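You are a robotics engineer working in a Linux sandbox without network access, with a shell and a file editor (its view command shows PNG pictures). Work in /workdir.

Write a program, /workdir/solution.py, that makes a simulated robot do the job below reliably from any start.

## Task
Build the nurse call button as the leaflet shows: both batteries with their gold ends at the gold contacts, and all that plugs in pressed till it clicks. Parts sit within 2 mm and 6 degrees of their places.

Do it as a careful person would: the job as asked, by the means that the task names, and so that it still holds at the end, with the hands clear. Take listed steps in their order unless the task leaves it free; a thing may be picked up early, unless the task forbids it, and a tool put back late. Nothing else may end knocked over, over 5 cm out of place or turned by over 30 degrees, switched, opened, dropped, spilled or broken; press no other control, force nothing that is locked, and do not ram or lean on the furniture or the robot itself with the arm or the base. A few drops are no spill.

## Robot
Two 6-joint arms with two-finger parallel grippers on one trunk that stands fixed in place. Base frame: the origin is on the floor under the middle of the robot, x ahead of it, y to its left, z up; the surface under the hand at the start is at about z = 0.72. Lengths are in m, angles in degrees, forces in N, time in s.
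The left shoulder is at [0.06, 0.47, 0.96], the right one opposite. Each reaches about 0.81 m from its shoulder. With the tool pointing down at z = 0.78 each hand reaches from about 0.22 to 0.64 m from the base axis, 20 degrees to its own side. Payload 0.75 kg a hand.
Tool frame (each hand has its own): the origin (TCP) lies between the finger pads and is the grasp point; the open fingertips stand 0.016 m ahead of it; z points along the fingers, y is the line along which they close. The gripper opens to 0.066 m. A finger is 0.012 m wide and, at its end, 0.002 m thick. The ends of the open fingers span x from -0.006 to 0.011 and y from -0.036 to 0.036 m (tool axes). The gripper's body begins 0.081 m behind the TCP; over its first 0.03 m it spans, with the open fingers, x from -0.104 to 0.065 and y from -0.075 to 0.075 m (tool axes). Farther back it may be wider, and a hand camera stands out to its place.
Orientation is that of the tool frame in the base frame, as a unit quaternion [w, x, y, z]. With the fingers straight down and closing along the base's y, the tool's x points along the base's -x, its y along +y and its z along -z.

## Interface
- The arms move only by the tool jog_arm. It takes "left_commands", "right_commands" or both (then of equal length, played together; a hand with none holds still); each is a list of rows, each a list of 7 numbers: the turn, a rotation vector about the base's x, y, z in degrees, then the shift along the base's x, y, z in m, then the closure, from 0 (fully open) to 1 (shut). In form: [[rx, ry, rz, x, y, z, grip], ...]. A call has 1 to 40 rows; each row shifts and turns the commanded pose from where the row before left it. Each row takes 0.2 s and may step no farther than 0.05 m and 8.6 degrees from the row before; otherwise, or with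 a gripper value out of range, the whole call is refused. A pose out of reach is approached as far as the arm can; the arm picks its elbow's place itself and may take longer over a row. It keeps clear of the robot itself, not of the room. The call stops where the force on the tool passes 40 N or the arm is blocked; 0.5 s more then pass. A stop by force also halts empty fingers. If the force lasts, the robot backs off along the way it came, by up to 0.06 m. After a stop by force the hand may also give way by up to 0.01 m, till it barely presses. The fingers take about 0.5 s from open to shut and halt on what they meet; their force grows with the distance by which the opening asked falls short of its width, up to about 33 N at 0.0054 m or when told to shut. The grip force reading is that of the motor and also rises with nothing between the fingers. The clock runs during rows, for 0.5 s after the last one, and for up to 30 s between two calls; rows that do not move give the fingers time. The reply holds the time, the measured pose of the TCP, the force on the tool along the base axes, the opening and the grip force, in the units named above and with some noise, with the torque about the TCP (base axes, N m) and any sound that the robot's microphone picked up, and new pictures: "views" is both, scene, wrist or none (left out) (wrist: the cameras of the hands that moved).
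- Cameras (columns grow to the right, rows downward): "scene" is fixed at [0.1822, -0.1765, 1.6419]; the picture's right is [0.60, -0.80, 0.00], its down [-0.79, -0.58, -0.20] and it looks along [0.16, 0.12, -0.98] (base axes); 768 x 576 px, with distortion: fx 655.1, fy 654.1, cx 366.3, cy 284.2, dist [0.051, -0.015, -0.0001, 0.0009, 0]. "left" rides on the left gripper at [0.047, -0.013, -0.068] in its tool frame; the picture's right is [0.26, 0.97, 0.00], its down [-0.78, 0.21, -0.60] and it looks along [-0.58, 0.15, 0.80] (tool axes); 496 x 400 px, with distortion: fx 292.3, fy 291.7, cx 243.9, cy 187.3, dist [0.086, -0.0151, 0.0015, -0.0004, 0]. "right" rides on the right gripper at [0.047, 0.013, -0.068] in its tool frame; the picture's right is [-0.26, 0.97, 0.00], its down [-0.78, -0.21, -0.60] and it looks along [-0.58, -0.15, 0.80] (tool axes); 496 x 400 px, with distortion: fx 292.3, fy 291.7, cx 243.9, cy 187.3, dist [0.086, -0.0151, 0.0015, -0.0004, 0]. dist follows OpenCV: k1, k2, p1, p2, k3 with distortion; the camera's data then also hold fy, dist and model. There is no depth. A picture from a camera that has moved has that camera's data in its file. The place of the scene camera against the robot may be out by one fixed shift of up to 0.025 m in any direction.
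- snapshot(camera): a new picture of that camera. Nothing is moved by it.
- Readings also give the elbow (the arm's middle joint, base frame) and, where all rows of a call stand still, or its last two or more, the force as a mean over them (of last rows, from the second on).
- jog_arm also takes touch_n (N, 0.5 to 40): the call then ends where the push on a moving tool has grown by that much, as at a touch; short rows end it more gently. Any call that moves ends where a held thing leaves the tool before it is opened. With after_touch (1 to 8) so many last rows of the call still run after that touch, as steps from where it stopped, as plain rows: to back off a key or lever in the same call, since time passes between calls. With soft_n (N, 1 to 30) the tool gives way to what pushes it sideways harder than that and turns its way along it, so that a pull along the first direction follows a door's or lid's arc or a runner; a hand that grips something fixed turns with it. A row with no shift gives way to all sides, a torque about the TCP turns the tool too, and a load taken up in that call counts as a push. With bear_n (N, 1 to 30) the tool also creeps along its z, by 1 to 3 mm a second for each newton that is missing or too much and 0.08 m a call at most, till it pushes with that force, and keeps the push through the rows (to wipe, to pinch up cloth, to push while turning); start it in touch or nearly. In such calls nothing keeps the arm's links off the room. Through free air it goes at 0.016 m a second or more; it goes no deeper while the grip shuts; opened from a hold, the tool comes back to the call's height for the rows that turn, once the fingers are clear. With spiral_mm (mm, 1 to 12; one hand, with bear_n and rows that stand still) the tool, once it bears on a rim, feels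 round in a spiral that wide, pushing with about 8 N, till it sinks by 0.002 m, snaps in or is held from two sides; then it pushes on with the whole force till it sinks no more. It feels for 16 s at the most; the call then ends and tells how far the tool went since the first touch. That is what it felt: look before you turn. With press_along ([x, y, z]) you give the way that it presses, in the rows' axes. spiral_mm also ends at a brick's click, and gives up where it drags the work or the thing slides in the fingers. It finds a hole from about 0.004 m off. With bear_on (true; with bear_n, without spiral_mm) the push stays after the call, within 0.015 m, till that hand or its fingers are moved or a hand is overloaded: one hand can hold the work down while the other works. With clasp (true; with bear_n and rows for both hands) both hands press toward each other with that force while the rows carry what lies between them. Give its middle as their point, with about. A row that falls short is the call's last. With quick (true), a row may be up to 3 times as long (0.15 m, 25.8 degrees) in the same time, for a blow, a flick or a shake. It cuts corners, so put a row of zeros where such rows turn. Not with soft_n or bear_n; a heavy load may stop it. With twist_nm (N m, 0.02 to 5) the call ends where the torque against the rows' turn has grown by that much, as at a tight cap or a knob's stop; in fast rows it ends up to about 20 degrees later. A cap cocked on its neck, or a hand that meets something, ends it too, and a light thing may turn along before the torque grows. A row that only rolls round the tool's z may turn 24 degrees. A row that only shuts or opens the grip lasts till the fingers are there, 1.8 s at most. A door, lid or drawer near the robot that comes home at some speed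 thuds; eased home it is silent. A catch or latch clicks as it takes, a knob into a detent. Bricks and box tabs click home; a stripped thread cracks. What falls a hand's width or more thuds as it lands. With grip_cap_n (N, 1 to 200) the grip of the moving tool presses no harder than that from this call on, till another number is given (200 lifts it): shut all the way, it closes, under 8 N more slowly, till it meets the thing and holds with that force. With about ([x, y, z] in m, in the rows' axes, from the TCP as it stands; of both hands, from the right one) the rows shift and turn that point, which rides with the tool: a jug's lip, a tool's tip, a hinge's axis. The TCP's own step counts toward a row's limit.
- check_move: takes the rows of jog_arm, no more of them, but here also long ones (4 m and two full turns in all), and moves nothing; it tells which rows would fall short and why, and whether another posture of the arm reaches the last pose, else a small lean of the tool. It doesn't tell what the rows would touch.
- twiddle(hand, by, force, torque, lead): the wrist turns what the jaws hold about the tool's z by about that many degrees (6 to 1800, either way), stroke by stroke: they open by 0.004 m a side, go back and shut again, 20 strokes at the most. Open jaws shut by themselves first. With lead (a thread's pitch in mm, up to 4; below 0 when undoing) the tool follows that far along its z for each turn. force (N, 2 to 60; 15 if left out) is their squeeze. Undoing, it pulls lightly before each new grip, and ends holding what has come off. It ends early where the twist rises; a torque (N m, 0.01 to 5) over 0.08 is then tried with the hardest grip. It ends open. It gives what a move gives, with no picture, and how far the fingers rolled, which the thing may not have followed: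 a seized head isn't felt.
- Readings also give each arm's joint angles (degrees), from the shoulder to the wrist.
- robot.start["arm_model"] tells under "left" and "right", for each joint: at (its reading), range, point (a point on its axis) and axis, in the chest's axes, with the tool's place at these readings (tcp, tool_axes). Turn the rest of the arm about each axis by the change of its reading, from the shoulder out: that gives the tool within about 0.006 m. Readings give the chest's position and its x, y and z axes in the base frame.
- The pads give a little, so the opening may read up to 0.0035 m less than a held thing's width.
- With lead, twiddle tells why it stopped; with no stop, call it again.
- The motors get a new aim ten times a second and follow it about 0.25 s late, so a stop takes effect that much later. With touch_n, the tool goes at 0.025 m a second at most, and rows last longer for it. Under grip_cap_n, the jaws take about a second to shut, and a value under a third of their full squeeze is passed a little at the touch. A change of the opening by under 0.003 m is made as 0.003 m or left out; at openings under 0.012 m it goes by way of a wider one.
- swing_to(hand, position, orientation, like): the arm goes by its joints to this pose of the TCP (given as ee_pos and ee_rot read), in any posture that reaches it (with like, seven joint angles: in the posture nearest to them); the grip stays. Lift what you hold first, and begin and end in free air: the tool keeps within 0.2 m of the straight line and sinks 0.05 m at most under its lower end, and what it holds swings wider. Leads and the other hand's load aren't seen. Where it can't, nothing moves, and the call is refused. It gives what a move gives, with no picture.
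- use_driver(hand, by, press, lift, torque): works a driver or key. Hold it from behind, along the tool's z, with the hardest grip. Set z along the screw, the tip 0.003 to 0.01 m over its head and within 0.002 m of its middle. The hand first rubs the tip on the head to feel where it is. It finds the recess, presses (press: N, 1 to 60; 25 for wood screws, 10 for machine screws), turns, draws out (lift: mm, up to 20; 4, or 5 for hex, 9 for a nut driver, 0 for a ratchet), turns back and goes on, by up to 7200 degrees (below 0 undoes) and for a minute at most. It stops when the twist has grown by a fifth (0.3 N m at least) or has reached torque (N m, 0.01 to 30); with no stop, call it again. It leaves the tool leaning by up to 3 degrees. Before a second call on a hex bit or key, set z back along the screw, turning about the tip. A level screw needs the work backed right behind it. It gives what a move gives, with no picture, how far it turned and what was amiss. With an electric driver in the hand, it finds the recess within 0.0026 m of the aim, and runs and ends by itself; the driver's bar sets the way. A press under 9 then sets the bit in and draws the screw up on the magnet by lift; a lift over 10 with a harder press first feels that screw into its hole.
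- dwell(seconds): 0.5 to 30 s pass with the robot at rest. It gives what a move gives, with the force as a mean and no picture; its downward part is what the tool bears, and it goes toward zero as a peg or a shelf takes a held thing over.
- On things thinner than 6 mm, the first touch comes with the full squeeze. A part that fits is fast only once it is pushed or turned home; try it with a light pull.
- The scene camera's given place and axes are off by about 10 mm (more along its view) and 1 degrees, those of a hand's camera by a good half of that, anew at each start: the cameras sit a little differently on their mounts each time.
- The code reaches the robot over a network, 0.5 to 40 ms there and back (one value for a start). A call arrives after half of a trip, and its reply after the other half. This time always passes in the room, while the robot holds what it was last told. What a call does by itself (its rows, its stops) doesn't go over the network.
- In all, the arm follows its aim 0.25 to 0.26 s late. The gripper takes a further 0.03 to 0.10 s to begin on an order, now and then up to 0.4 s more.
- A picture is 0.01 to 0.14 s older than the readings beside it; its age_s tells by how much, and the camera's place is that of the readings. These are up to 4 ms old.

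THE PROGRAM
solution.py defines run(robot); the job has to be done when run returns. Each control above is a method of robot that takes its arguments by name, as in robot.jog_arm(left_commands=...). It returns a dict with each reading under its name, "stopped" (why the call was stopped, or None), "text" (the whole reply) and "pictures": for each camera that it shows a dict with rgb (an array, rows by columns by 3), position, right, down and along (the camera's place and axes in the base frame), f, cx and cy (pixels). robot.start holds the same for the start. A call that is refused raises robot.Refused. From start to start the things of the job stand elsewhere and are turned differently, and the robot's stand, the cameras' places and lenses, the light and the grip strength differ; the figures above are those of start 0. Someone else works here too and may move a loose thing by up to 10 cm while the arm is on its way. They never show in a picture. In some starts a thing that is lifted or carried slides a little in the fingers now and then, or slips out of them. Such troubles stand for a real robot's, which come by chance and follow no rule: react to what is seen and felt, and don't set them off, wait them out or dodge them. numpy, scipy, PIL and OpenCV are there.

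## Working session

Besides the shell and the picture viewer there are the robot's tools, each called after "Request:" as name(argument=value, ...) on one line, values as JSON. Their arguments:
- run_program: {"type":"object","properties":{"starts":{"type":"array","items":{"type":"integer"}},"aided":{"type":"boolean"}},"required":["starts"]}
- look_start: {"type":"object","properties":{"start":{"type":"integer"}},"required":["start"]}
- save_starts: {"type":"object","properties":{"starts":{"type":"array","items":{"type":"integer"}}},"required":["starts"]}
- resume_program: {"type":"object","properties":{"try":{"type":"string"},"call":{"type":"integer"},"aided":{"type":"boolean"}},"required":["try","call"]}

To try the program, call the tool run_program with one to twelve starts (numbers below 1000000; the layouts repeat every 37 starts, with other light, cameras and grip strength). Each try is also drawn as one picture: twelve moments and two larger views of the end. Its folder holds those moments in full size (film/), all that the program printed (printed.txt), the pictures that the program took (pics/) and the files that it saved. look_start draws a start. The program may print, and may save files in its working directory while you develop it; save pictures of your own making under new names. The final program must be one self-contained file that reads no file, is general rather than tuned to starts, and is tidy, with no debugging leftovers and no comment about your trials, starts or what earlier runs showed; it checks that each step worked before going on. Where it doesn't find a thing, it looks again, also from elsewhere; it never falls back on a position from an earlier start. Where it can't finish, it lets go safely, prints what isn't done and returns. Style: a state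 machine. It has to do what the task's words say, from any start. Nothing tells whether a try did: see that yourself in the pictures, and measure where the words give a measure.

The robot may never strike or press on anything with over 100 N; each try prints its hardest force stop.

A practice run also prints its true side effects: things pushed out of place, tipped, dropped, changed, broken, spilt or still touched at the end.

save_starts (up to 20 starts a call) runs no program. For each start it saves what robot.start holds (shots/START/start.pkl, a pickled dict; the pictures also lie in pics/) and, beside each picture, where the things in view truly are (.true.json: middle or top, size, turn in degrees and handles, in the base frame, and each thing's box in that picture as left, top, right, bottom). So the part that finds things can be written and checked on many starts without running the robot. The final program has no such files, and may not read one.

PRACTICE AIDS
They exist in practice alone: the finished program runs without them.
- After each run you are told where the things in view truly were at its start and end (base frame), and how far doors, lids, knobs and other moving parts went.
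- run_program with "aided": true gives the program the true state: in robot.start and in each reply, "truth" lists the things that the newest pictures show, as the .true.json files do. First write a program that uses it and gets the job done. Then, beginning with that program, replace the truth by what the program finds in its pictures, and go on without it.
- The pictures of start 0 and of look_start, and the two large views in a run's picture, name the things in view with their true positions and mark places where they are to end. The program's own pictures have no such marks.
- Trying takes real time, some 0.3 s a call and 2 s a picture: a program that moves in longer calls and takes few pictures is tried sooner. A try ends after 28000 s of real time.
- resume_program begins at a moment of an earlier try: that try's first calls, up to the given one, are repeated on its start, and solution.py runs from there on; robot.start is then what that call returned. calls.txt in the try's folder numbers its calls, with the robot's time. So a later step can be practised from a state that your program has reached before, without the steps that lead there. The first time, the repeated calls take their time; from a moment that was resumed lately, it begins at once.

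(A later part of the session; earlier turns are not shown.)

```bash
cd /workdir; d=$(ls -d runs/*|tail -1); cut -c1-150 $d/printed.txt | sed 's/None//; s/  */ /g' | head -118
```

```text
right go [ 0.42 -0.15 0.8 ] err mm [-3.8 -5. -1.5] rot [-0.2 0.3 0. ] F [-5.6, -5.4, 2.5] t 2.8
arrive [-3.8 -5. -1.5] rot [-0.2 0.3 0. ] F [-5.6, -5.4, 2.5] [41.5, 36.8, 0.0, 86.9, 0.1, 56.8, 41.4] 2.8
zero [-3.7 -4.8 -1.5] rot [-0.2 0.3 0. ] F [-6.4, -4.7, 1.4] [41.5, 36.8, 0.0, 86.9, 0.1, 56.7, 41.4] 3.7
zero [-3.6 -4.7 -1.5] rot [-0.2 0.3 0. ] F [-5.1, -4.7, 1.7] [41.5, 36.8, 0.0, 86.8, 0.1, 56.7, 41.4] 4.6
zero [-3.5 -4.6 -1.4] rot [-0.2 0.3 0. ] F [-4.6, -4.7, 1.5] [41.5, 36.8, 0.0, 86.8, 0.1, 56.7, 41.4] 5.5
dwell [-3.1 -4.1 -1.4] rot [-0.2 0.2 0. ] F [-4.7, -4.8, 2.2] [41.5, 36.9, 0.0, 86.7, 0.1, 56.7, 41.4] 9.1
ax3 +1 [-3.1 -4.1 -1.4] rot [-0.2 0.2 0. ] F [-5.1, -4.6, 1.0] [41.5, 36.9, 0.0, 86.7, 0.1, 56.7, 41.4] 9.8
ax3 +1 [-2.7 -3.4 -2.3] rot [-0.2 0.3 0. ] F [-7.4, -5.9, 1.5] [41.5, 37.1, 0.0, 86.4, 0.1, 56.8, 41.4] 10.5
ax3 +1 [-2.3 -2.9 -1.6] rot [-0.2 0.2 0. ] F [-6.3, -6.2, 1.8] [41.5, 37.2, 0.0, 86.2, 0.1, 56.9, 41.4] 11.2
ax3 +1 [-1.8 -2.5 -1.7] rot [-0.2 0.2 0. ] F [-6.7, -5.1, 1.9] [41.5, 37.3, 0.0, 86.0, 0.1, 57.0, 41.4] 12.0
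ax3 +1 [-1.1 -2.2 -2. ] rot [-0.2 0.2 0. ] F [-6.9, -5.6, 1.8] [41.5, 37.4, 0.0, 85.8, 0.1, 57.1, 41.4] 12.7
ax3 +1 [-0.6 -1.9 -2.2] rot [-0.2 0.2 0. ] F [-7.6, -5.9, 2.0] [41.5, 37.5, 0.0, 85.7, 0.1, 57.2, 41.4] 13.4
ax3 +1 [ 1.3 -2.1 -2.1] rot [-0.2 0.2 -0.2] F [-6.9, -5.8, 1.6] [41.3, 37.8, 0.0, 85.2, 0.1, 57.4, 41.4] 14.1
ax3 +1 [ 2.2 -1.7 -2.4] rot [-0.2 0.2 -0.1] F [-7.4, -5.1, 1.9] [41.3, 37.9, 0.0, 85.0, 0.1, 57.4, 41.4] 14.9
ax3 -1 [ 2.1 -1.8 -2.3] rot [-0.2 0.3 -0.1] F [-5.7, -4.7, 0.5] [41.3, 37.9, 0.0, 85.0, 0.1, 57.5, 41.4] 15.6
ax3 -1 [ 2.2 -1.8 -2.3] rot [-0.2 0.3 -0.1] F [-1.3, -0.9, -0.7] [41.3, 37.9, 0.0, 85.0, 0.1, 57.5, 41.4] 16.3
ax3 -1 [ 2.4 -1.6 -2.3] rot [-0.1 0.2 -0.1] F [2.3, 1.2, 0.7] [41.3, 37.9, 0.0, 85.0, 0.1, 57.4, 41.3] 17.1
ax3 -1 [ 2.4 -1.6 -2.4] rot [-0.1 0.2 -0.1] F [-0.2, 0.9, -0.6] [41.3, 37.9, 0.0, 85.0, 0.1, 57.4, 41.3] 17.8
ax3 -1 [ 1.6 -2.3 -3.7] rot [-0.2 0.3 -0.1] F [4.3, 3.4, -0.8] [41.3, 37.9, 0.0, 85.3, 0.1, 57.2, 41.3] 18.5
ax3 -1 [ 1.3 -2.6 -3.9] rot [-0.2 0.3 -0.1] F [4.5, 3.5, 0.1] [41.3, 37.9, 0.0, 85.4, 0.1, 57.2, 41.4] 19.2
ax3 -1 [-0.8 -4.1 -5.8] rot [-0.5 0.5 -0.1] F [6.6, 5.3, -1.8] [41.3, 37.9, 0.0, 85.8, 0.1, 56.9, 41.4] 19.9
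ax3 -1 [-1. -4. -5.8] rot [-0.5 0.5 -0.1] F [6.1, 4.1, -0.8] [41.3, 37.9, 0.0, 85.9, 0.1, 56.9, 41.4] 20.7
ax3 -1 [-2.4 -4.5 -7.5] rot [-0.5 0.6 -0.1] F [6.1, 4.9, -2.3] [41.4, 37.9, 0.0, 86.2, 0.1, 56.8, 41.4] 21.4
ax3 -1 [-2.4 -4.5 -7.4] rot [-0.5 0.6 -0.1] F [6.4, 4.3, -2.3] [41.4, 37.8, 0.0, 86.2, 0.1, 56.8, 41.4] 22.1
ax3 -1 [-4.3 -4.3 -8.3] rot [-0.6 0.7 -0.1] F [6.4, 5.4, -3.5] [41.6, 37.8, 0.0, 86.5, 0.1, 56.7, 41.6] 22.9
ax3 -1 [-6.2 -4.1 -9.7] rot [-0.7 0.8 -0.1] F [7.0, 5.8, -3.4] [41.7, 37.8, 0.0, 86.8, 0.1, 56.4, 41.7] 23.6
ax3 -1 [-6.7 -3.8 -9.9] rot [-0.7 0.8 -0.1] F [7.5, 5.9, -3.0] [41.8, 37.8, 0.0, 86.9, 0.1, 56.3, 41.8] 24.3
ax3 -1 [ -8.2 -4.4 -10.3] rot [-0.7 0.8 -0.1] F [7.8, 5.8, -2.8] [41.9, 37.7, 0.0, 87.3, 0.1, 56.2, 41.9] 25.0
ax3 -1 [ -8.8 -4.4 -10.9] rot [-0.7 0.8 -0.1] F [7.3, 6.4, -2.5] [41.9, 37.6, 0.0, 87.4, 0.1, 56.1, 41.9] 25.8
ax3 -1 [ -9.6 -4.5 -10.3] rot [-0.7 0.8 -0.1] F [7.0, 5.5, -3.9] [42.0, 37.5, 0.0, 87.6, 0.0, 56.0, 42.0] 26.5
ax3 +1 [ -9.6 -4.5 -10.2] rot [-0.7 0.8 0. ] F [5.9, 4.3, -4.9] [42.0, 37.5, 0.0, 87.6, 0.0, 56.0, 42.0] 27.2
ax3 +1 [ -9.8 -4.6 -10.1] rot [-0.8 0.8 0. ] F [2.9, 2.2, -2.6] [42.0, 37.5, 0.0, 87.6, 0.0, 56.1, 42.0] 27.9
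ax3 +1 [-10.1 -4.8 -10. ] rot [-0.8 0.9 0. ] F [0.7, 0.5, -3.8] [42.0, 37.4, 0.0, 87.6, 0.0, 56.2, 42.0] 28.6
ax3 +1 [-10. -4.7 -9.8] rot [-0.8 0.9 0. ] F [1.3, 0.4, -3.5] [42.0, 37.4, 0.0, 87.6, 0.0, 56.2, 42.0] 29.4
ax3 +1 [-9.9 -4.6 -9.7] rot [-0.8 0.9 0. ] F [-1.3, -1.1, -1.9] [42.0, 37.4, 0.0, 87.6, 0.0, 56.2, 42.0] 30.1
ax3 +1 [-9.2 -4.2 -8.6] rot [-0.7 0.8 0. ] F [-3.5, -2.3, -2.9] [42.0, 37.4, 0.0, 87.3, 0.0, 56.4, 42.0] 30.8
ax3 +1 [-7.7 -3.4 -7. ] rot [-0.6 0.7 -0.1] F [-3.7, -3.6, -2.2] [42.0, 37.4, 0.0, 87.0, 0.0, 56.5, 41.9] 31.6
ax3 +1 [-7.6 -3.3 -6.9] rot [-0.6 0.7 -0.1] F [-4.4, -2.8, -0.5] [42.0, 37.4, 0.0, 87.0, 0.0, 56.5, 41.9] 32.3
ax4 +1 [-7. -2.3 -5.8] rot [-0.5 0.6 -0.1] F [-4.1, -2.5, -0.6] [41.9, 37.4, 0.0, 86.7, 0.0, 56.7, 41.9] 33.0
ax4 +1 [-6.8 -2.2 -5.5] rot [-0.5 0.6 -0.1] F [-4.0, -2.5, -0.9] [41.9, 37.4, 0.0, 86.7, 0.0, 56.8, 41.9] 33.7
ax4 +1 [-5.4 -1.1 -4.1] rot [-0.3 0.3 -0.1] F [-5.3, -4.5, 0.9] [41.9, 37.4, 0.0, 86.3, 0.0, 56.9, 41.9] 34.5
ax4 +1 [-4.6 -0.3 -3. ] rot [-0.3 0.3 -0.1] F [-5.7, -5.4, 0.5] [41.9, 37.4, 0.0, 86.0, 0.0, 57.1, 41.9] 35.2
ax4 +1 [-4.3 0. -2.5] rot [-0.3 0.3 -0.1] F [-5.6, -6.0, 1.0] [41.9, 37.4, 0.0, 85.9, 0.0, 57.2, 41.9] 35.9
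ax4 +1 [-4. 0. -2.4] rot [-0.3 0.3 -0.1] F [-5.5, -5.3, 1.2] [41.9, 37.4, 0.0, 85.9, 0.0, 57.2, 41.9] 36.6
ax4 +1 [-2.5 1.4 -0.4] rot [-0.2 0.2 -0.1] F [-6.0, -6.8, 0.6] [42.0, 37.4, 0.0, 85.4, 0.0, 57.5, 41.9] 37.4
ax4 +1 [-3.1 2.3 -0.4] rot [-0.2 0.2 0. ] F [-7.2, -6.5, 1.1] [42.1, 37.5, 0.0, 85.3, 0.0, 57.5, 42.1] 38.1
ax4 -1 [-3.2 2.6 -0.4] rot [-0.2 0.2 0. ] F [-6.9, -5.4, 1.9] [42.1, 37.5, 0.0, 85.3, 0.0, 57.5, 42.1] 38.8
ax4 -1 [-2.9 2.9 -0.3] rot [-0.1 0.1 0. ] F [-2.5, -2.7, 2.1] [42.1, 37.5, 0.0, 85.3, 0.0, 57.4, 42.1] 39.5
ax4 -1 [-2.9 2.9 -0.4] rot [-0.1 0.1 0. ] F [-2.2, -2.3, 2.4] [42.1, 37.5, 0.0, 85.3, 0.0, 57.4, 42.1] 40.3
ax4 -1 [-2.6 3.2 -0.4] rot [-0.1 0.1 0. ] F [-0.7, -0.4, 1.4] [42.1, 37.5, 0.0, 85.3, 0.0, 57.3, 42.1] 41.0
ax4 -1 [-2.4 3.4 -0.5] rot [0. 0. 0.] F [2.7, 1.5, 1.2] [42.1, 37.5, 0.0, 85.3, 0.0, 57.2, 42.1] 41.7
ax4 -1 [-3. 3.2 -1.4] rot [0. 0. 0.] F [2.1, 3.9, 0.5] [42.1, 37.5, 0.0, 85.5, 0.0, 57.1, 42.1] 42.4
ax4 -1 [-4.1 1.1 -3.1] rot [-0.2 0.2 -0.1] F [4.1, 3.7, -0.6] [42.0, 37.5, 0.0, 85.8, 0.0, 57.0, 42.0] 43.2
ax4 -1 [-4. -0.3 -4. ] rot [-0.3 0.3 -0.1] F [3.8, 4.6, -0.1] [42.0, 37.5, 0.0, 86.1, 0.0, 56.8, 41.9] 43.9
ax4 -1 [-4.4 -1.6 -5.1] rot [-0.3 0.3 0. ] F [4.5, 4.9, -0.9] [41.8, 37.5, 0.0, 86.3, 0.0, 56.7, 41.8] 44.6
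ax4 -1 [-4.2 -2. -5.2] rot [-0.3 0.3 -0.1] F [4.0, 4.4, -1.4] [41.8, 37.5, 0.0, 86.3, 0.0, 56.7, 41.8] 45.3
ax4 -1 [-3.7 -2.9 -5.5] rot [-0.5 0.3 -0.1] F [4.8, 5.3, -1.7] [41.7, 37.5, 0.0, 86.4, 0.0, 56.6, 41.7] 46.1
ax4 -1 [-4.2 -4.8 -6.8] rot [-0.5 0.5 -0.1] F [5.5, 5.8, -2.9] [41.5, 37.5, 0.0, 86.8, 0.0, 56.4, 41.6] 46.8
ax4 -1 [-4.3 -6.2 -7.8] rot [-0.5 0.6 -0.1] F [5.5, 5.9, -2.1] [41.4, 37.5, 0.0, 87.0, 0.0, 56.3, 41.5] 47.5
ax4 -1 [-4.7 -7.2 -8.4] rot [-0.6 0.7 -0.1] F [6.1, 5.6, -2.9] [41.4, 37.5, 0.0, 87.2, 0.0, 56.3, 41.4] 48.2
ax4 -1 [-4.3 -8.7 -8.7] rot [-0.6 0.7 -0.1] F [6.3, 6.9, -3.9] [41.2, 37.4, 0.0, 87.3, 0.0, 56.2, 41.3] 49.0
ax4 -1 [-4.6 -9.2 -9.2] rot [-0.7 0.7 -0.1] F [6.2, 6.5, -3.4] [41.2, 37.4, 0.0, 87.5, 0.0, 56.1, 41.2] 49.7
ax4 +1 [-4.5 -9. -9.2] rot [-0.6 0.7 -0.1] F [5.0, 4.7, -3.5] [41.2, 37.4, 0.0, 87.5, 0.0, 56.1, 41.2] 50.4
ax4 +1 [-4.5 -9. -9.2] rot [-0.6 0.7 -0.1] F [5.2, 4.1, -2.4] [41.2, 37.4, 0.0, 87.5, 0.0, 56.1, 41.2] 51.1
ax4 +1 [-4.8 -9.2 -9. ] rot [-0.7 0.8 -0.1] F [1.9, 1.3, -2.2] [41.2, 37.4, 0.0, 87.5, 0.0, 56.2, 41.2] 51.9
ax4 +1 [-5. -9.4 -8.9] rot [-0.8 0.9 -0.1] F [-0.2, -1.0, -2.6] [41.2, 37.4, 0.0, 87.5, 0.0, 56.3, 41.2] 52.6
ax4 +1 [-4.9 -9.3 -8.7] rot [-0.8 0.8 -0.1] F [-1.7, -0.7, -3.0] [41.2, 37.4, 0.0, 87.5, 0.0, 56.3, 41.2] 53.3
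ax4 +1 [-4.6 -9.2 -8.1] rot [-0.8 0.8 -0.1] F [-2.8, -2.3, -3.0] [41.2, 37.4, 0.0, 87.3, 0.0, 56.5, 41.2] 54.1
ax4 +1 [-4.4 -7.6 -7. ] rot [-0.7 0.7 -0.1] F [-3.4, -2.4, 0.0] [41.3, 37.4, 0.0, 87.1, 0.0, 56.6, 41.3] 54.8
ax4 +1 [-3.7 -6.1 -5.6] rot [-0.5 0.6 -0.1] F [-3.0, -3.8, -0.3] [41.4, 37.4, 0.0, 86.8, 0.0, 56.7, 41.4] 55.5
ax5 +1 [-3.7 -5.9 -4.8] rot [-0.6 0.6 -0.1] F [-3.2, -3.3, -2.1] [41.4, 37.4, 0.0, 86.6, 0.0, 57.0, 41.4] 56.2
ax5 +1 [-3.6 -5.8 -4.6] rot [-0.6 0.6 -0.1] F [-0.1, -1.4, -2.2] [41.4, 37.3, 0.0, 86.6, 0.0, 57.0, 41.4] 57.0
ax5 +1 [-3.5 -5.7 -4.2] rot [-0.6 0.7 -0.1] F [-3.3, -4.0, -0.8] [41.4, 37.3, 0.0, 86.5, 0.0, 57.1, 41.4] 57.7
ax5 +1 [-3.6 -5.7 -4.1] rot [-0.7 0.7 -0.1] F [-0.4, -0.1, -2.3] [41.4, 37.3, 0.0, 86.4, 0.0, 57.2, 41.4] 58.4
ax5 +1 [-3.9 -6. -3.9] rot [-0.7 0.8 -0.1] F [1.1, -0.8, -3.2] [41.4, 37.3, 0.0, 86.4, 0.0, 57.4, 41.4] 59.1
ax5 +1 [-4.5 -6.4 -3.8] rot [-0.9 1. -0.1] F [-1.4, -2.0, -2.9] [41.4, 37.3, 0.0, 86.4, 0.0, 57.6, 41.4] 59.9
ax5 +1 [-4.5 -6.4 -3.6] rot [-0.9 1. -0.1] F [-1.5, -2.0, -3.1] [41.4, 37.3, 0.0, 86.4, 0.0, 57.7, 41.4] 60.6
ax5 +1 [-4.7 -6.6 -3.4] rot [-1. 1.1 -0.1] F [0.1, -1.0, -2.5] [41.4, 37.3, 0.0, 86.4, 0.0, 57.8, 41.4] 61.3
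ax5 -1 [-4.4 -6.1 -3.2] rot [-0.9 1. -0.1] F [3.5, 3.5, -2.0] [41.4, 37.3, 0.0, 86.3, 0.0, 57.7, 41.4] 62.0
ax5 -1 [-4.2 -5.9 -3.1] rot [-0.9 0.9 -0.1] F [2.0, 1.0, -2.6] [41.4, 37.3, 0.0, 86.3, 0.0, 57.7, 41.4] 62.8
ax5 -1 [-4. -5.7 -3. ] rot [-0.8 0.9 -0.1] F [1.3, 1.2, -1.9] [41.4, 37.3, 0.0, 86.3, 0.0, 57.6, 41.4] 63.5
ax5 -1 [-3.9 -5.4 -2.8] rot [-0.7 0.8 -0.1] F [1.2, -0.4, -1.1] [41.4, 37.3, 0.0, 86.3, 0.0, 57.5, 41.5] 64.2
ax5 -1 [-3. -4.7 -2.6] rot [-0.5 0.5 -0.1] F [1.2, 1.0, -0.3] [41.4, 37.2, 0.0, 86.3, 0.0, 57.2, 41.5] 65.0
ax5 -1 [-2.7 -4.4 -2.6] rot [-0.3 0.3 -0.1] F [0.7, 0.2, 0.0] [41.5, 37.2, 0.0, 86.3, 0.0, 57.1, 41.5] 65.7
ax5 -1 [-2.5 -4.1 -2.7] rot [-0.3 0.3 -0.1] F [-1.2, -2.0, 0.4] [41.5, 37.2, 0.0, 86.3, 0.0, 57.0, 41.5] 66.4
ax5 -1 [-1.7 -3.6 -3. ] rot [-0.2 0.2 -0.1] F [0.4, 0.4, 0.8] [41.5, 37.2, 0.0, 86.3, 0.0, 56.8, 41.5] 67.1
ax5 -1 [-1.7 -3.5 -3. ] rot [-0.2 0.2 -0.1] F [-2.8, -1.5, 0.4] [41.5, 37.3, 0.0, 86.3, 0.0, 56.8, 41.5] 67.8
ax5 -1 [-1.4 -3.2 -3.1] rot [-0.1 0.1 0. ] F [-2.3, -3.0, 1.4] [41.5, 37.3, 0.0, 86.3, 0.0, 56.6, 41.5] 68.6
ax5 -1 [-1.4 -3.2 -3.1] rot [-0.1 0.1 0. ] F [-1.0, -2.7, 2.0] [41.5, 37.3, 0.0, 86.3, 0.0, 56.6, 41.5] 69.3
ax5 -1 [-1.4 -3.1 -3.2] rot [-0.1 0.1 0. ] F [-1.1, -3.1, 2.2] [41.5, 37.3, 0.0, 86.3, 0.0, 56.6, 41.5] 70.0
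ax5 -1 [-1. -2.8 -3. ] rot [0. 0. 0.] F [-0.5, -0.4, 2.2] [41.5, 37.3, 0.0, 86.3, 0.0, 56.4, 41.5] 70.8
ax5 -1 [-0.6 -2.4 -3.1] rot [ 0.1 -0.2 0. ] F [0.0, -0.1, 2.7] [41.5, 37.3, 0.0, 86.3, 0.0, 56.2, 41.5] 71.5
ax5 -1 [-0.8 -2.4 -4.8] rot [ 0.1 -0.1 0. ] F [-0.4, -0.7, 2.4] [41.5, 37.5, 0.0, 86.3, 0.0, 56.1, 41.5] 72.2
ax5 -1 [-0.7 -2.3 -6.3] rot [ 0.1 -0.1 0. ] F [-0.8, -1.0, 2.4] [41.5, 37.7, 0.0, 86.3, 0.0, 56.0, 41.5] 72.9
ax5 +1 [-0.7 -2.3 -6.4] rot [ 0. -0.1 0. ] F [-0.6, -2.2, 2.1] [41.5, 37.7, 0.0, 86.3, 0.0, 56.0, 41.5] 73.7
ax5 +1 [-1. -2.6 -6.4] rot [0. 0. 0.] F [-0.4, -0.8, 0.9] [41.5, 37.7, 0.0, 86.3, 0.0, 56.1, 41.5] 74.4
ax5 +1 [-1.2 -2.8 -6.5] rot [-0.1 0.1 0. ] F [1.5, 0.1, 0.7] [41.5, 37.7, 0.0, 86.3, 0.0, 56.1, 41.5] 75.1
ax5 +1 [-1.5 -3.1 -6.6] rot [-0.1 0.1 0. ] F [-1.3, -2.7, 0.5] [41.5, 37.7, 0.0, 86.3, 0.0, 56.2, 41.5] 75.8
ax5 +1 [-1.7 -3.2 -6.6] rot [-0.2 0.2 0. ] F [1.0, -0.9, 0.0] [41.5, 37.7, 0.0, 86.3, 0.0, 56.3, 41.5] 76.5
ax5 +1 [-2.4 -3.5 -6.6] rot [-0.3 0.3 0. ] F [0.5, 0.3, -1.3] [41.5, 37.7, 0.0, 86.3, 0.0, 56.5, 41.5] 77.3
ax5 +1 [-2.6 -3.6 -6.6] rot [-0.3 0.3 0. ] F [3.2, 1.7, -0.7] [41.5, 37.7, 0.0, 86.3, 0.0, 56.5, 41.5] 78.0
ax5 +1 [-3.1 -4.2 -6.8] rot [-0.5 0.5 0. ] F [1.5, 0.3, -2.8] [41.5, 37.7, 0.0, 86.3, 0.0, 56.8, 41.5] 78.7
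big ax3 +1 [ 3.5 -2.3 -1.4] rot [-0.2 0.2 -0.2] F [-6.3, -5.0, 1.5] [41.1, 37.9, 0.0, 84.8, 0.0, 57.6, 41.3] 79.7
big ax3 -1 [-3.4 -4. -8.4] rot [-0.5 0.5 0. ] F [7.1, 4.6, -1.8] [41.6, 37.9, 0.0, 86.3, 0.0, 56.6, 41.5] 80.6
big ax3 -1 [-13.4 -3.6 -8.6] rot [-0.7 0.6 0.1] F [6.7, 6.3, -3.3] [42.4, 36.9, 0.0, 88.3, 0.0, 55.8, 42.3] 81.5
big ax3 +1 [-6.2 -3.9 -3.6] rot [-0.3 0.3 -0.1] F [-4.8, -5.2, -0.2] [41.8, 36.9, 0.0, 87.2, -0.1, 56.3, 41.9] 82.4
big ax4 +1 [-3.8 4.2 -1.4] rot [-0.2 0.1 0.1] F [-6.6, -5.1, 1.5] [42.3, 37.7, 0.0, 85.2, -0.1, 57.3, 42.3] 83.4
big ax4 -1 [-4.7 -0.1 -5.3] rot [-0.5 0.3 0. ] F [5.5, 6.4, -1.3] [42.0, 37.7, 0.0, 86.1, -0.1, 56.8, 42.0] 84.3
big ax4 -1 [ -5.1 -11.7 -8.2] rot [-0.7 0.7 -0.1] F [6.8, 6.4, -3.5] [41.0, 36.9, 0.0, 88.1, -0.1, 55.9, 41.1] 85.2
big ax4 +1 [-3.8 -5.3 -3. ] rot [-0.3 0.2 0. ] F [-4.7, -5.5, 0.9] [41.5, 36.9, 0.0, 87.0, -0.1, 56.5, 41.5] 86.1
big ax5 +1 [-5.9 -7. -1.7] rot [-1. 1. 0.] F [-0.4, -1.4, -4.4] [41.5, 36.9, 0.0, 86.7, -0.1, 57.8, 41.5] 87.1
big ax5 -1 [-3.1 -4.4 -1.9] rot [-0.3 0.2 0. ] F [-3.5, -3.8, 1.1] [41.5, 36.9, 0.0, 86.7, -0.1, 56.8, 41.5] 88.0
big ax5 -1 [-0.6 -2.1 -7.9] rot [ 0.2 -0.5 0. ] F [1.5, 0.3, 2.0] [41.5, 37.7, 0.0, 86.7, -0.1, 55.2, 41.5] 88.9
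big ax5 +1 [-3.9 -4.9 -8.5] rot [-0.6 0.5 0. ] F [1.1, -0.8, -2.0] [41.5, 37.7, 0.0, 86.7, -0.1, 56.4, 41.5] 89.8
real 56.523155212402344
clock: 9.1
left_ee_pos: [0.3479, 0.058, 0.9832]
left_ee_rot: [-0.005, 0.002, 1.0, 0.009]
```

```bash
cd /workdir; cat > kin.py <<'EOF'
import numpy as np
from scipy.spatial.transform import Rotation as Rot
def qmat(q): return Rot.from_quat([q[1],q[2],q[3],q[0]]).as_matrix()
def rx(a): c,s=np.cos(a),np.sin(a); return np.array([[1,0,0],[0,c,-s],[0,s,c]])
def ry(a): c,s=np.cos(a),np.sin(a); return np.array([[c,0,s],[0,1,0],[-s,0,c]])
def rz(a): c,s=np.cos(a),np.sin(a); return np.array([[c,-s,0],[s,c,0],[0,0,1]])
SH={'left':np.array([0.0601,0.47,0.9598]),'right':np.array([0.0601,-0.47,0.9598])}
UP=np.array([0.05955,0,0.3]); FORE=0.3; HAND=0.1998
def fk(h,q,full=False):
    R1=rz(q[0]);R2=R1@ry(q[1]);e=SH[h]+R2@UP;R3=R2@ry(q[2]);w=e+R3[:,2]*FORE
    R4=R3@rz(q[3]);R5=R4@ry(q[4]);R=R5@rz(q[5]);p=w+R[:,2]*HAND
    if not full: return p,R
    ax=np.array([R1[:,2],R1[:,1],R2[:,1],R3[:,2],R4[:,1],R5[:,2]]);pt=np.array([SH[h],SH[h],e,w,w,w])
    J=np.vstack([np.cross(ax,p-pt).T,ax.T])
    return p,R,J,e
def ik(h,p,R):
    w=p-R[:,2]*HAND-SH[h]; q1=np.arctan2(w[1],w[0]); r=np.hypot(w[0],w[1]); L=np.hypot(r,w[2]); a=np.linalg.norm(UP); off=np.arctan2(UP[0],UP[2])
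    c=np.clip((L*L-a*a-FORE**2)/(2*a*FORE),-1,1); b=np.arccos(c)
    q2=np.arctan2(r,w[2])-np.arctan2(FORE*np.sin(b),a+FORE*np.cos(b))-off; q3=b+off
    M=(rz(q1)@ry(q2+q3)).T@R
    q5=np.arccos(np.clip(M[2,2],-1,1)); q4=np.arctan2(M[1,2],M[0,2]); q6=np.arctan2(M[2,1],-M[2,0])
    return np.array([q1,q2,q3,q4,q5,q6])
def joints(h,r):
    j=np.radians(r[h+'_joint angles'])[[0,1,3,4,5,6]]
    return j*([-1,1,1,-1,1,-1] if h=='left' else 1)
EOF
cat > an1.py <<'EOF'
import pickle,sys
from kin import *
np.set_printoptions(precision=2,suppress=True,linewidth=170)
log=pickle.load(open(sys.argv[1]+'/log.pkl','rb'))
h='right'
r=log[0][2]; pc=np.array(r[h+'_ee_pos']);Rc=qmat(r[h+'_ee_rot'])
E=[];T=[];Q=[]
for k,(kind,a,r) in enumerate(log[1:]):
    for row in a[1]:
        pc=pc+row[3:6];Rc=Rot.from_rotvec(np.radians(row[:3])).as_matrix()@Rc
    qc=ik(h,pc,Rc); qm=ik(h,np.array(r[h+'_ee_pos']),qmat(r[h+'_ee_rot']))
    J=fk(h,qm,True)[2]
    tau=-J.T@np.r_[r[h+'_force'],r[h+'_wrist_torque']]
    E.append(np.degrees(qc-qm));T.append(tau);Q.append(np.degrees(qm))
    if k%3==0 or k>98: print(k,np.degrees(qm-joints(h,r)),'e',E[-1],'tau',tau)
E=np.array(E);T=np.array(T)
for j in range(6):
    c=np.polyfit(E[:,j],T[:,j],1);print(j,c,np.std(T[:,j]-np.polyval(c,E[:,j])),E[:,j].min(),E[:,j].max())
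EOF
python3 an1.py runs/004_start0
```

```text
0 [-0.03 -0.06  0.03 -0.03 -0.06  0.04] e [ 0.17  0.61 -1.5  -0.07  0.49  0.21] tau [ 0.12 -0.18 -2.34  0.01 -1.67  0.04]
3 [-0.02  0.01 -0.03 -0.03  0.13  0.05] e [ 0.16  0.54 -1.35 -0.07  0.4   0.19] tau [ 0.15 -0.45 -2.13  0.08 -1.41  0.07]
6 [ 0.07 -0.09  0.05 -0.12  0.07  0.19] e [-0.17  0.61 -1.53  0.02  0.6  -0.18] tau [ 0.2  -0.51 -2.71  0.02 -1.71  0.02]
9 [ 0.03 -0.02 -0.04 -0.12 -0.02  0.14] e [-0.36  0.6  -1.66  0.02  0.73 -0.37] tau [-0.22 -0.52 -2.91 -0.15 -1.84 -0.08]
12 [-0.01 -0.01 -0.09 -0.03  0.11 -0.03] e [-0.2   0.33 -1.15 -0.07  0.41 -0.28] tau [-0.03 -0.83 -2.42 -0.1  -1.35 -0.08]
15 [-0.02 -0.04 -0.02 -0.02  0.01  0.06] e [ 0.04 -0.02 -0.5  -0.08  0.28 -0.03] tau [-0.37 -0.24 -0.01 -0.16  0.07 -0.02]
18 [ 0.06 -0.11  0.09 -0.15  0.06  0.1 ] e [ 0.21 -0.32 -0.7   0.05  0.38  0.07] tau [0.15 0.45 2.56 0.06 1.61 0.03]
21 [ 0.01 -0.02  0.09 -0.06 -0.13  0.1 ] e [ 0.39 -0.68 -0.4  -0.04  0.35  0.3 ] tau [0.39 0.08 2.14 0.22 1.43 0.09]
24 [ 0.03 -0.01 -0.06 -0.07  0.12  0.13] e [ 0.21 -1.05 -0.26 -0.03  0.26  0.11] tau [0.21 0.11 2.71 0.1  1.83 0.08]
27 [-0.   -0.08  0.05  0.03 -0.02  0.09] e [ 0.29 -1.04 -0.39 -0.03  0.38  0.19] tau [ 0.21 -0.39  2.3   0.07  1.73  0.07]
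30 [ 0.01 -0.01  0.05  0.02 -0.02  0.  ] e [ 0.03 -0.65 -1.07 -0.02  0.5   0.04] tau [ 0.03 -1.55 -0.51  0.02  0.28  0.02]
33 [-0.01 -0.09  0.17  0.03 -0.13 -0.03] e [-0.19 -0.21 -1.58 -0.03  0.74 -0.17] tau [-0.22 -1.94 -2.11 -0.17 -0.69 -0.08]
36 [ 0.08 -0.11  0.16  0.05 -0.12  0.16] e [-0.25  0.17 -1.65 -0.05  0.75 -0.33] tau [-0.33 -0.99 -1.81 -0.24 -0.87 -0.09]
39 [ 0.09 -0.05  0.1  -0.03 -0.06  0.22] e [ 0.    0.43 -1.52  0.03  0.6  -0.13] tau [ 0.12 -0.93 -2.63  0.04 -1.46 -0.02]
42 [-0.03  0.02 -0.03 -0.02  0.03  0.2 ] e [ 0.29  0.7  -1.42  0.02  0.4   0.16] tau [ 0.46 -1.08 -3.04  0.16 -1.72  0.04]
45 [ 0.03 -0.07  0.02 -0.01  0.01  0.04] e [ 0.04  0.57 -1.16  0.01  0.43  0.03] tau [ 0.16  0.32 -0.9   0.01 -0.84  0.  ]
48 [ 0.03 -0.02 -0.02  0.    0.04  0.03] e [-0.23  0.2  -0.49 -0.    0.29 -0.23] tau [ 0.38  0.99  1.33  0.06  0.54 -0.04]
51 [-0.06  0.03 -0.11 -0.03  0.17  0.17] e [-0.3  -0.18 -0.56  0.03  0.26 -0.43] tau [-0.34  0.84  2.05 -0.19  1.1  -0.08]
54 [ 0.02 -0.01  0.01 -0.13  0.07  0.21] e [-0.35 -0.47 -0.36  0.13  0.27 -0.54] tau [-0.28  0.28  2.1  -0.2   1.34 -0.09]
57 [-0.04 -0.08  0.02  0.03 -0.04  0.06] e [-0.25 -0.72 -0.56 -0.03  0.39 -0.35] tau [ 0.04 -0.09  2.25 -0.14  1.55 -0.12]
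60 [-0.02 -0.06  0.05  0.03 -0.1   0.08] e [-0.17 -0.75 -0.7  -0.03  0.55 -0.27] tau [-0.06 -0.48  1.71 -0.09  1.39 -0.06]
63 [-0.01 -0.01 -0.1   0.    0.13  0.1 ] e [ 0.09 -0.47 -1.15 -0.    0.41 -0.02] tau [ 0.22 -1.29 -0.86  0.14 -0.08  0.07]
66 [ 0.03 -0.1   0.02 -0.07 -0.05  0.19] e [ 0.22 -0.06 -1.49  0.07  0.58  0.06] tau [-0.23 -0.53 -1.37 -0.1  -0.67  0.02]
69 [ 0.03 -0.06  0.09 -0.06 -0.12  0.18] e [ 0.21 -0.1  -1.32  0.06  0.61  0.07] tau [ 0.44 -1.15 -0.85  0.17 -0.13  0.03]
72 [ 0.01 -0.06  0.12  0.02 -0.1   0.11] e [ 0.24 -0.42 -1.23 -0.02  0.6   0.13] tau [ 0.59 -1.38 -0.59  0.23  0.16  0.04]
75 [ 0.03  0.01 -0.11 -0.02  0.14  0.15] e [ 0.21 -0.79 -1.1   0.02  0.35  0.09] tau [ 0.38 -1.2  -0.74  0.14 -0.02  0.01]
78 [ 0.05 -0.04 -0.02  0.01  0.08  0.16] e [ 0.2  -0.43 -1.   -0.01  0.22  0.09] tau [-0.1  -0.71  0.08  0.02  0.26  0.08]
81 [-0.03 -0.1   0.2  -0.04 -0.21  0.11] e [ 0.17  0.04 -1.13  0.04  0.6   0.03] tau [0.1  0.04 0.17 0.07 0.06 0.05]
84 [-0.03 -0.04 -0.04 -0.02 -0.    0.1 ] e [ 0.17  0.19 -0.82  0.02  0.31  0.04] tau [-0.39 -0.43 -1.15 -0.11 -0.74  0.04]
87 [-0.02 -0.03 -0.01 -0.01 -0.   -0.01] e [ 0.16  0.5  -0.77  0.01  0.11  0.16] tau [ 0.71  0.46 -0.62  0.32 -0.69  0.05]
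90 [-0.01 -0.09  0.1   0.01 -0.07 -0.02] e [ 0.15  0.68 -0.81 -0.01  0.29  0.16] tau [ 0.07  0.93  0.22  0.09 -0.25  0.05]
93 [-0.01 -0.07  0.04  0.   -0.07 -0.01] e [ 0.15  0.36 -0.78 -0.    0.42  0.15] tau [ 0.13  0.35 -0.02  0.08 -0.11  0.03]
96 [-0.   -0.02 -0.02 -0.02  0.06  0.01] e [ 0.14 -0.02 -0.79  0.02  0.48  0.13] tau [ 0.66  0.08  0.11  0.23  0.09 -0.02]
99 [ 0.03 -0.09  0.17 -0.05 -0.24  0.05] e [ 0.11 -0.27 -1.05  0.05  0.67  0.09] tau [ 0.31 -0.98 -0.07  0.16  0.4   0.06]
100 [ 0.07 -0.04 -0.04 -0.02  0.11  0.11] e [-0.31  0.73 -1.72  0.02  0.66 -0.55] tau [-0.06 -0.59 -2.55 -0.19 -1.63 -0.12]
101 [-0.03 -0.13  0.23 -0.05 -0.26  0.1 ] e [ 0.07 -0.43 -1.11  0.05  0.89  0.05] tau [0.56 0.48 2.58 0.2  1.61 0.04]
102 [ 0.05 -0.11  0.17 -0.15 -0.18  0.12] e [-0.01 -0.65 -0.76  0.15  0.52  0.02] tau [-0.1  -0.09  2.55 -0.01  1.76  0.04]
103 [-0.   -0.06  0.02  0.07  0.13  0.03] e [-0.16  0.51 -1.8   0.03  0.8  -0.29] tau [ 0.42 -1.15 -2.54  0.03 -1.31 -0.1 ]
104 [ 0.05 -0.07  0.   -0.01  0.11 -0.  ] e [ 0.16  0.83 -1.9   0.11  0.83  0.22] tau [-0.38 -0.54 -2.56 -0.13 -1.59  0.06]
105 [ 0.05 -0.05 -0.05 -0.03  0.06  0.13] e [-0.41 -0.3  -0.63  0.13  0.37 -0.48] tau [-0.44  0.63  2.62 -0.22  1.55 -0.07]
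106 [0.02 0.02 0.03 0.02 0.02 0.08] e [-0.28 -0.64 -0.67  0.08  0.35 -0.44] tau [-0.05 -0.2   2.5  -0.14  1.75 -0.12]
107 [ 0.01 -0.04  0.04 -0.03  0.    0.08] e [ 0.13  0.48 -1.61  0.13  0.73  0.06] tau [ 0.43 -0.65 -2.32  0.15 -1.34  0.05]
108 [ 0.02 -0.01  0.   -0.    0.07  0.08] e [ 0.12 -0.58 -1.57  0.1   0.69  0.06] tau [ 0.34 -2.2  -1.45  0.13 -0.15  0.03]
109 [ 0.04  0.02 -0.04 -0.03  0.01  0.11] e [ 0.1   0.42 -1.24  0.13  0.42  0.03] tau [ 0.18 -0.39 -1.69  0.1  -1.11  0.07]
110 [ 0.06 -0.08  0.01 -0.06 -0.03  0.15] e [ 0.08  0.8  -1.07  0.16  0.76 -0.01] tau [0.27 1.1  0.91 0.15 0.19 0.1 ]
111 [ 0.06 -0.03  0.05 -0.05 -0.1   0.15] e [ 0.08 -0.32 -1.33  0.15  0.93 -0.01] tau [ 0.61 -0.81 -0.29  0.18  0.16  0.02]
0 [0.7  0.05] 0.24659896355454233 -0.41138036820486273 0.38615568037147274
1 [ 0.22 -0.32] 0.7457357844076569 -1.0933697338929138 0.8275595022717741
2 [3.88 3.79] 0.8695324678254909 -1.900651645047672 -0.26187796510479117
3 [0.23 0.01] 0.13688350972749938 -0.07756218165601202 0.16148777897683708
4 [-2.23  1.02] 1.0678098242222538 0.11205562096352739 0.9307351914348623
5 [0.26 0.02] 0.027039156657072003 -0.5495296050338883 0.2954646578240331
```

```bash
cd /workdir; cat > plot.py <<'EOF'
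import numpy as np,cv2
COL=[(200,0,0),(0,0,220),(0,150,0),(0,140,220),(160,0,160),(0,0,0),(150,150,0)]
def panel(series,W=620,H=300,title='',xy=False,dots=False):
    im=np.full((H,W,3),255,np.uint8)
    S=[(np.asarray(s[0],float),np.asarray(s[1],float)) if xy else (np.arange(len(s))*1.,np.asarray(s,float)) for s in series]
    X=np.concatenate([s[0] for s in S]);Y=np.concatenate([s[1] for s in S])
    x0,x1,y0,y1=np.nanmin(X),np.nanmax(X)+1e-9,np.nanmin(Y),np.nanmax(Y)+1e-9
    fx=lambda x:45+(x-x0)/(x1-x0)*(W-55);fy=lambda y:H-18-(y-y0)/(y1-y0)*(H-38)
    for t in np.linspace(y0,y1,5): cv2.line(im,(45,int(fy(t))),(W,int(fy(t))),(225,)*3);cv2.putText(im,'%.3g'%t if abs(t)<10 else '%.1f'%t,(0,int(fy(t))+4),0,0.38,(0,0,0))
    for t in np.linspace(x0,x1,5): cv2.putText(im,'%.3g'%t,(int(fx(t))-15,H-4),0,0.38,(0,0,0))
    for k,(x,y) in enumerate(S):
        ok=np.isfinite(y);p=np.c_[fx(x[ok]),fy(y[ok])].astype(np.int32)
        if not dots: cv2.polylines(im,[p],False,COL[k%7],1,cv2.LINE_AA)
        for q in p: cv2.circle(im,tuple(map(int,q)),2 if dots else 1,COL[k%7],-1)
    cv2.putText(im,title,(50,13),0,0.45,(0,0,0));return im
def save(P,cols=2,out='v/a.png'):
    while len(P)%cols: P.append(P[0]*0+255)
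    cv2.imwrite(out,np.vstack([np.hstack(P[i:i+cols]) for i in range(0,len(P),cols)]))
EOF
cat > an1.py <<'EOF'
import pickle,sys
from kin import *
from plot import *
log=pickle.load(open(sys.argv[1]+'/log.pkl','rb'))
h='right'
r=log[0][2]; pc=np.array(r[h+'_ee_pos']);Rc=qmat(r[h+'_ee_rot'])
C=[];Q=[];Qj=[]
for k,(kind,a,r) in enumerate(log[1:]):
    for row in a[1]:
        pc=pc+row[3:6];Rc=Rot.from_rotvec(np.radians(row[:3])).as_matrix()@Rc
    C.append(np.degrees(ik(h,pc,Rc)));Q.append(np.degrees(ik(h,np.array(r[h+'_ee_pos']),qmat(r[h+'_ee_rot']))));Qj.append(np.degrees(joints(h,r)))
C,Q,Qj=map(np.array,(C,Q,Qj))
save([panel([C[:,j],Q[:,j],Qj[:,j]],title='j%d'%(j+1)) for j in range(6)])
EOF
python3 an1.py runs/004_start0
```

```text
(no output)
```

View /workdir/v/a.png

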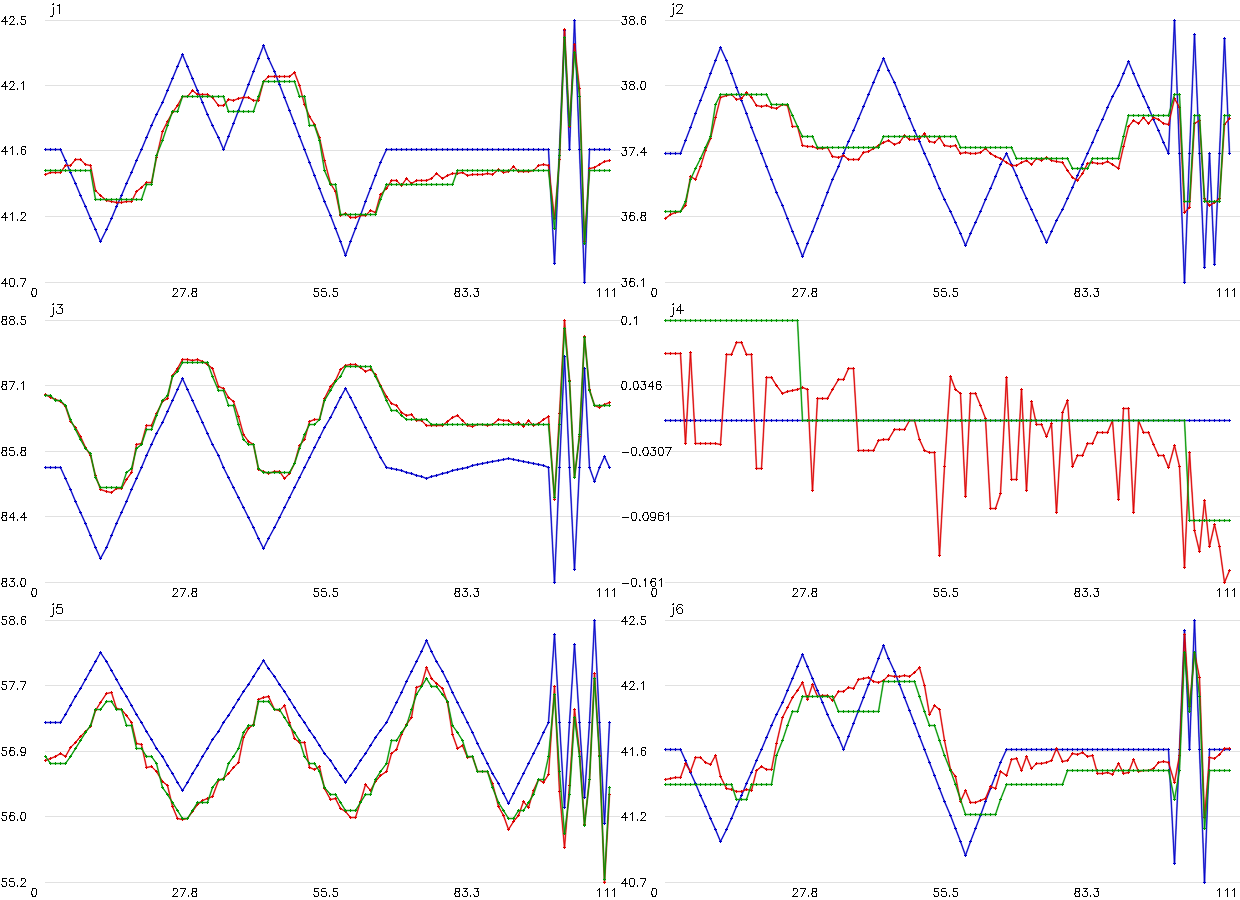

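```bash
cd /workdir; cat > lib1.py <<'EOF'
import pickle,time
DOWN=np.array([[-1,0,0],[0,1,0],[0,0,-1.]])
D=np.radians
np.set_printoptions(precision=2,suppress=True,linewidth=170)
class Bot:
    def __init__(s,robot):
        s.r=robot; s.last=robot.start; s.log=[('start',None,robot.start)]; s.grip={'left':0,'right':0}
        s.cmd={h:s.pose(h) for h in SH}; s.sag={h:D([0,0,-1.,0,.5,0]) for h in SH}; s.band={h:D([.3,.7,.65,.3,.15,.4]) for h in SH}
        s.truth={}; s.see(robot.start)
    def see(s,r):
        for t in r.get('truth') or []: s.truth[t['name']]=t
    def pose(s,h): return np.array(s.last[h+'_ee_pos']),qmat(s.last[h+'_ee_rot'])
    def q(s,h): return ik(h,*s.pose(h))
    def send(s,h,path,views='none',**k):
        p,R=s.cmd[h]; rows=[]
        for p1,R1 in path:
            rows.append([*np.degrees(Rot.from_matrix(R1@R.T).as_rotvec()),*(p1-p),s.grip[h]]); p,R=p1,R1
        r=s.r.jog_arm(**{h+'_commands':[list(map(float,x)) for x in rows]},views=views,**k)
        s.cmd[h]=(p,R); s.last=r; s.see(r); s.log.append(('jog',(h,rows,k,p,R),r))
        if r['stopped'] or 'short' in r['text'] or 'sound' in r['text']: print('NOTE',r['stopped'],[l for l in r['text'].split('\n') if 'short' in l or 'sound' in l])
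        return r
    def line(s,h,p1,R1,step=0.03,turn=7):
        p,R=s.cmd[h]; rv=Rot.from_matrix(R1@R.T).as_rotvec()
        n=int(max(1,np.ceil(np.linalg.norm(p1-p)/step),np.ceil(np.degrees(np.linalg.norm(rv))/turn)))
        return [(p+(p1-p)*t,Rot.from_rotvec(rv*t).as_matrix()@R) for t in np.arange(1,n+1)/n]
    def go(s,h,p,R,grip=None,views='none',hold=2,step=0.03,quiet=False,**k):
        if grip is not None: s.grip[h]=grip
        p=np.array(p,float); qd=ik(h,p,R); q0=s.q(h); dq=qd-q0
        sg=np.clip(dq/D(0.08),-1,1)
        qc=qd+s.sag[h]+s.band[h]*sg
        path=s.line(h,*fk(h,qc),step=step); path+= [path[-1]]*hold
        r=s.send(h,path,views,**k)
        q1=s.q(h); e=qc-q1
        moved=(np.abs(q1-q0)>D(0.12))&(np.sign(q1-q0)==np.sign(dq))
        s.sag[h]=np.where(moved|(np.abs(dq)>D(0.08)),e-s.band[h]*sg,s.sag[h])
        p1,R1=s.pose(h)
        if not quiet: print(h,'go',p,'err',(p1-p)*1000,'dq',np.degrees(dq),'e',np.degrees(e),'t',r['clock'])
        return r
    def snap(s,c):
        r=s.r.snapshot(camera=c); s.see(r); s.log.append(('snap',c,r)); return r
    def save(s): pickle.dump(s.log,open('log.pkl','wb'))
def reach(h,p,R):
    q=ik(h,np.array(p),R); return q[1]<D(67) and q[2]>D(24) and abs(q[5])<D(170) and abs(q[3])<D(170) and D(12)<q[4]<D(122)
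EOF
cat kin.py lib1.py > solution.py; cat >> solution.py <<'EOF'
def run(robot):
    b=Bot(robot); t0=time.time()
    rng=np.random.default_rng(1)
    T=b.truth
    for h,name,other in (('right','call unit back','left'),('left','circuit board','right')):
        s=1 if other=='left' else -1
        b.go(other,[0.30,0.36*s,0.95],DOWN)
        c=np.array(T[name]['centre'])
        n=0
        while n<14:
            yaw=rng.uniform(-80,110)*s; R=rz(D(yaw))@rx(D(rng.uniform(-12,12)))@ry(D(rng.uniform(-20,20)))@DOWN
            aim=c+[0,rng.uniform(-.06,.06) if h=='right' else rng.uniform(-.02,.02),0]
            d=rng.uniform(0.06,0.13)
            cam=np.array([0.047,0.013*s,-0.068]); dirn=np.array([-0.045,-0.013*s,0.10]); dirn/=np.linalg.norm(dirn)
            p=aim-R@(cam+dirn*(0.085+d))
            if p[2]<0.795 or not reach(h,p,R): continue
            n+=1
            b.go(h,p,R); b.go(h,p,R); b.go(h,p,R,views='wrist')
    print('real',time.time()-t0)
    b.save()
EOF
```

```text
(no output)
```

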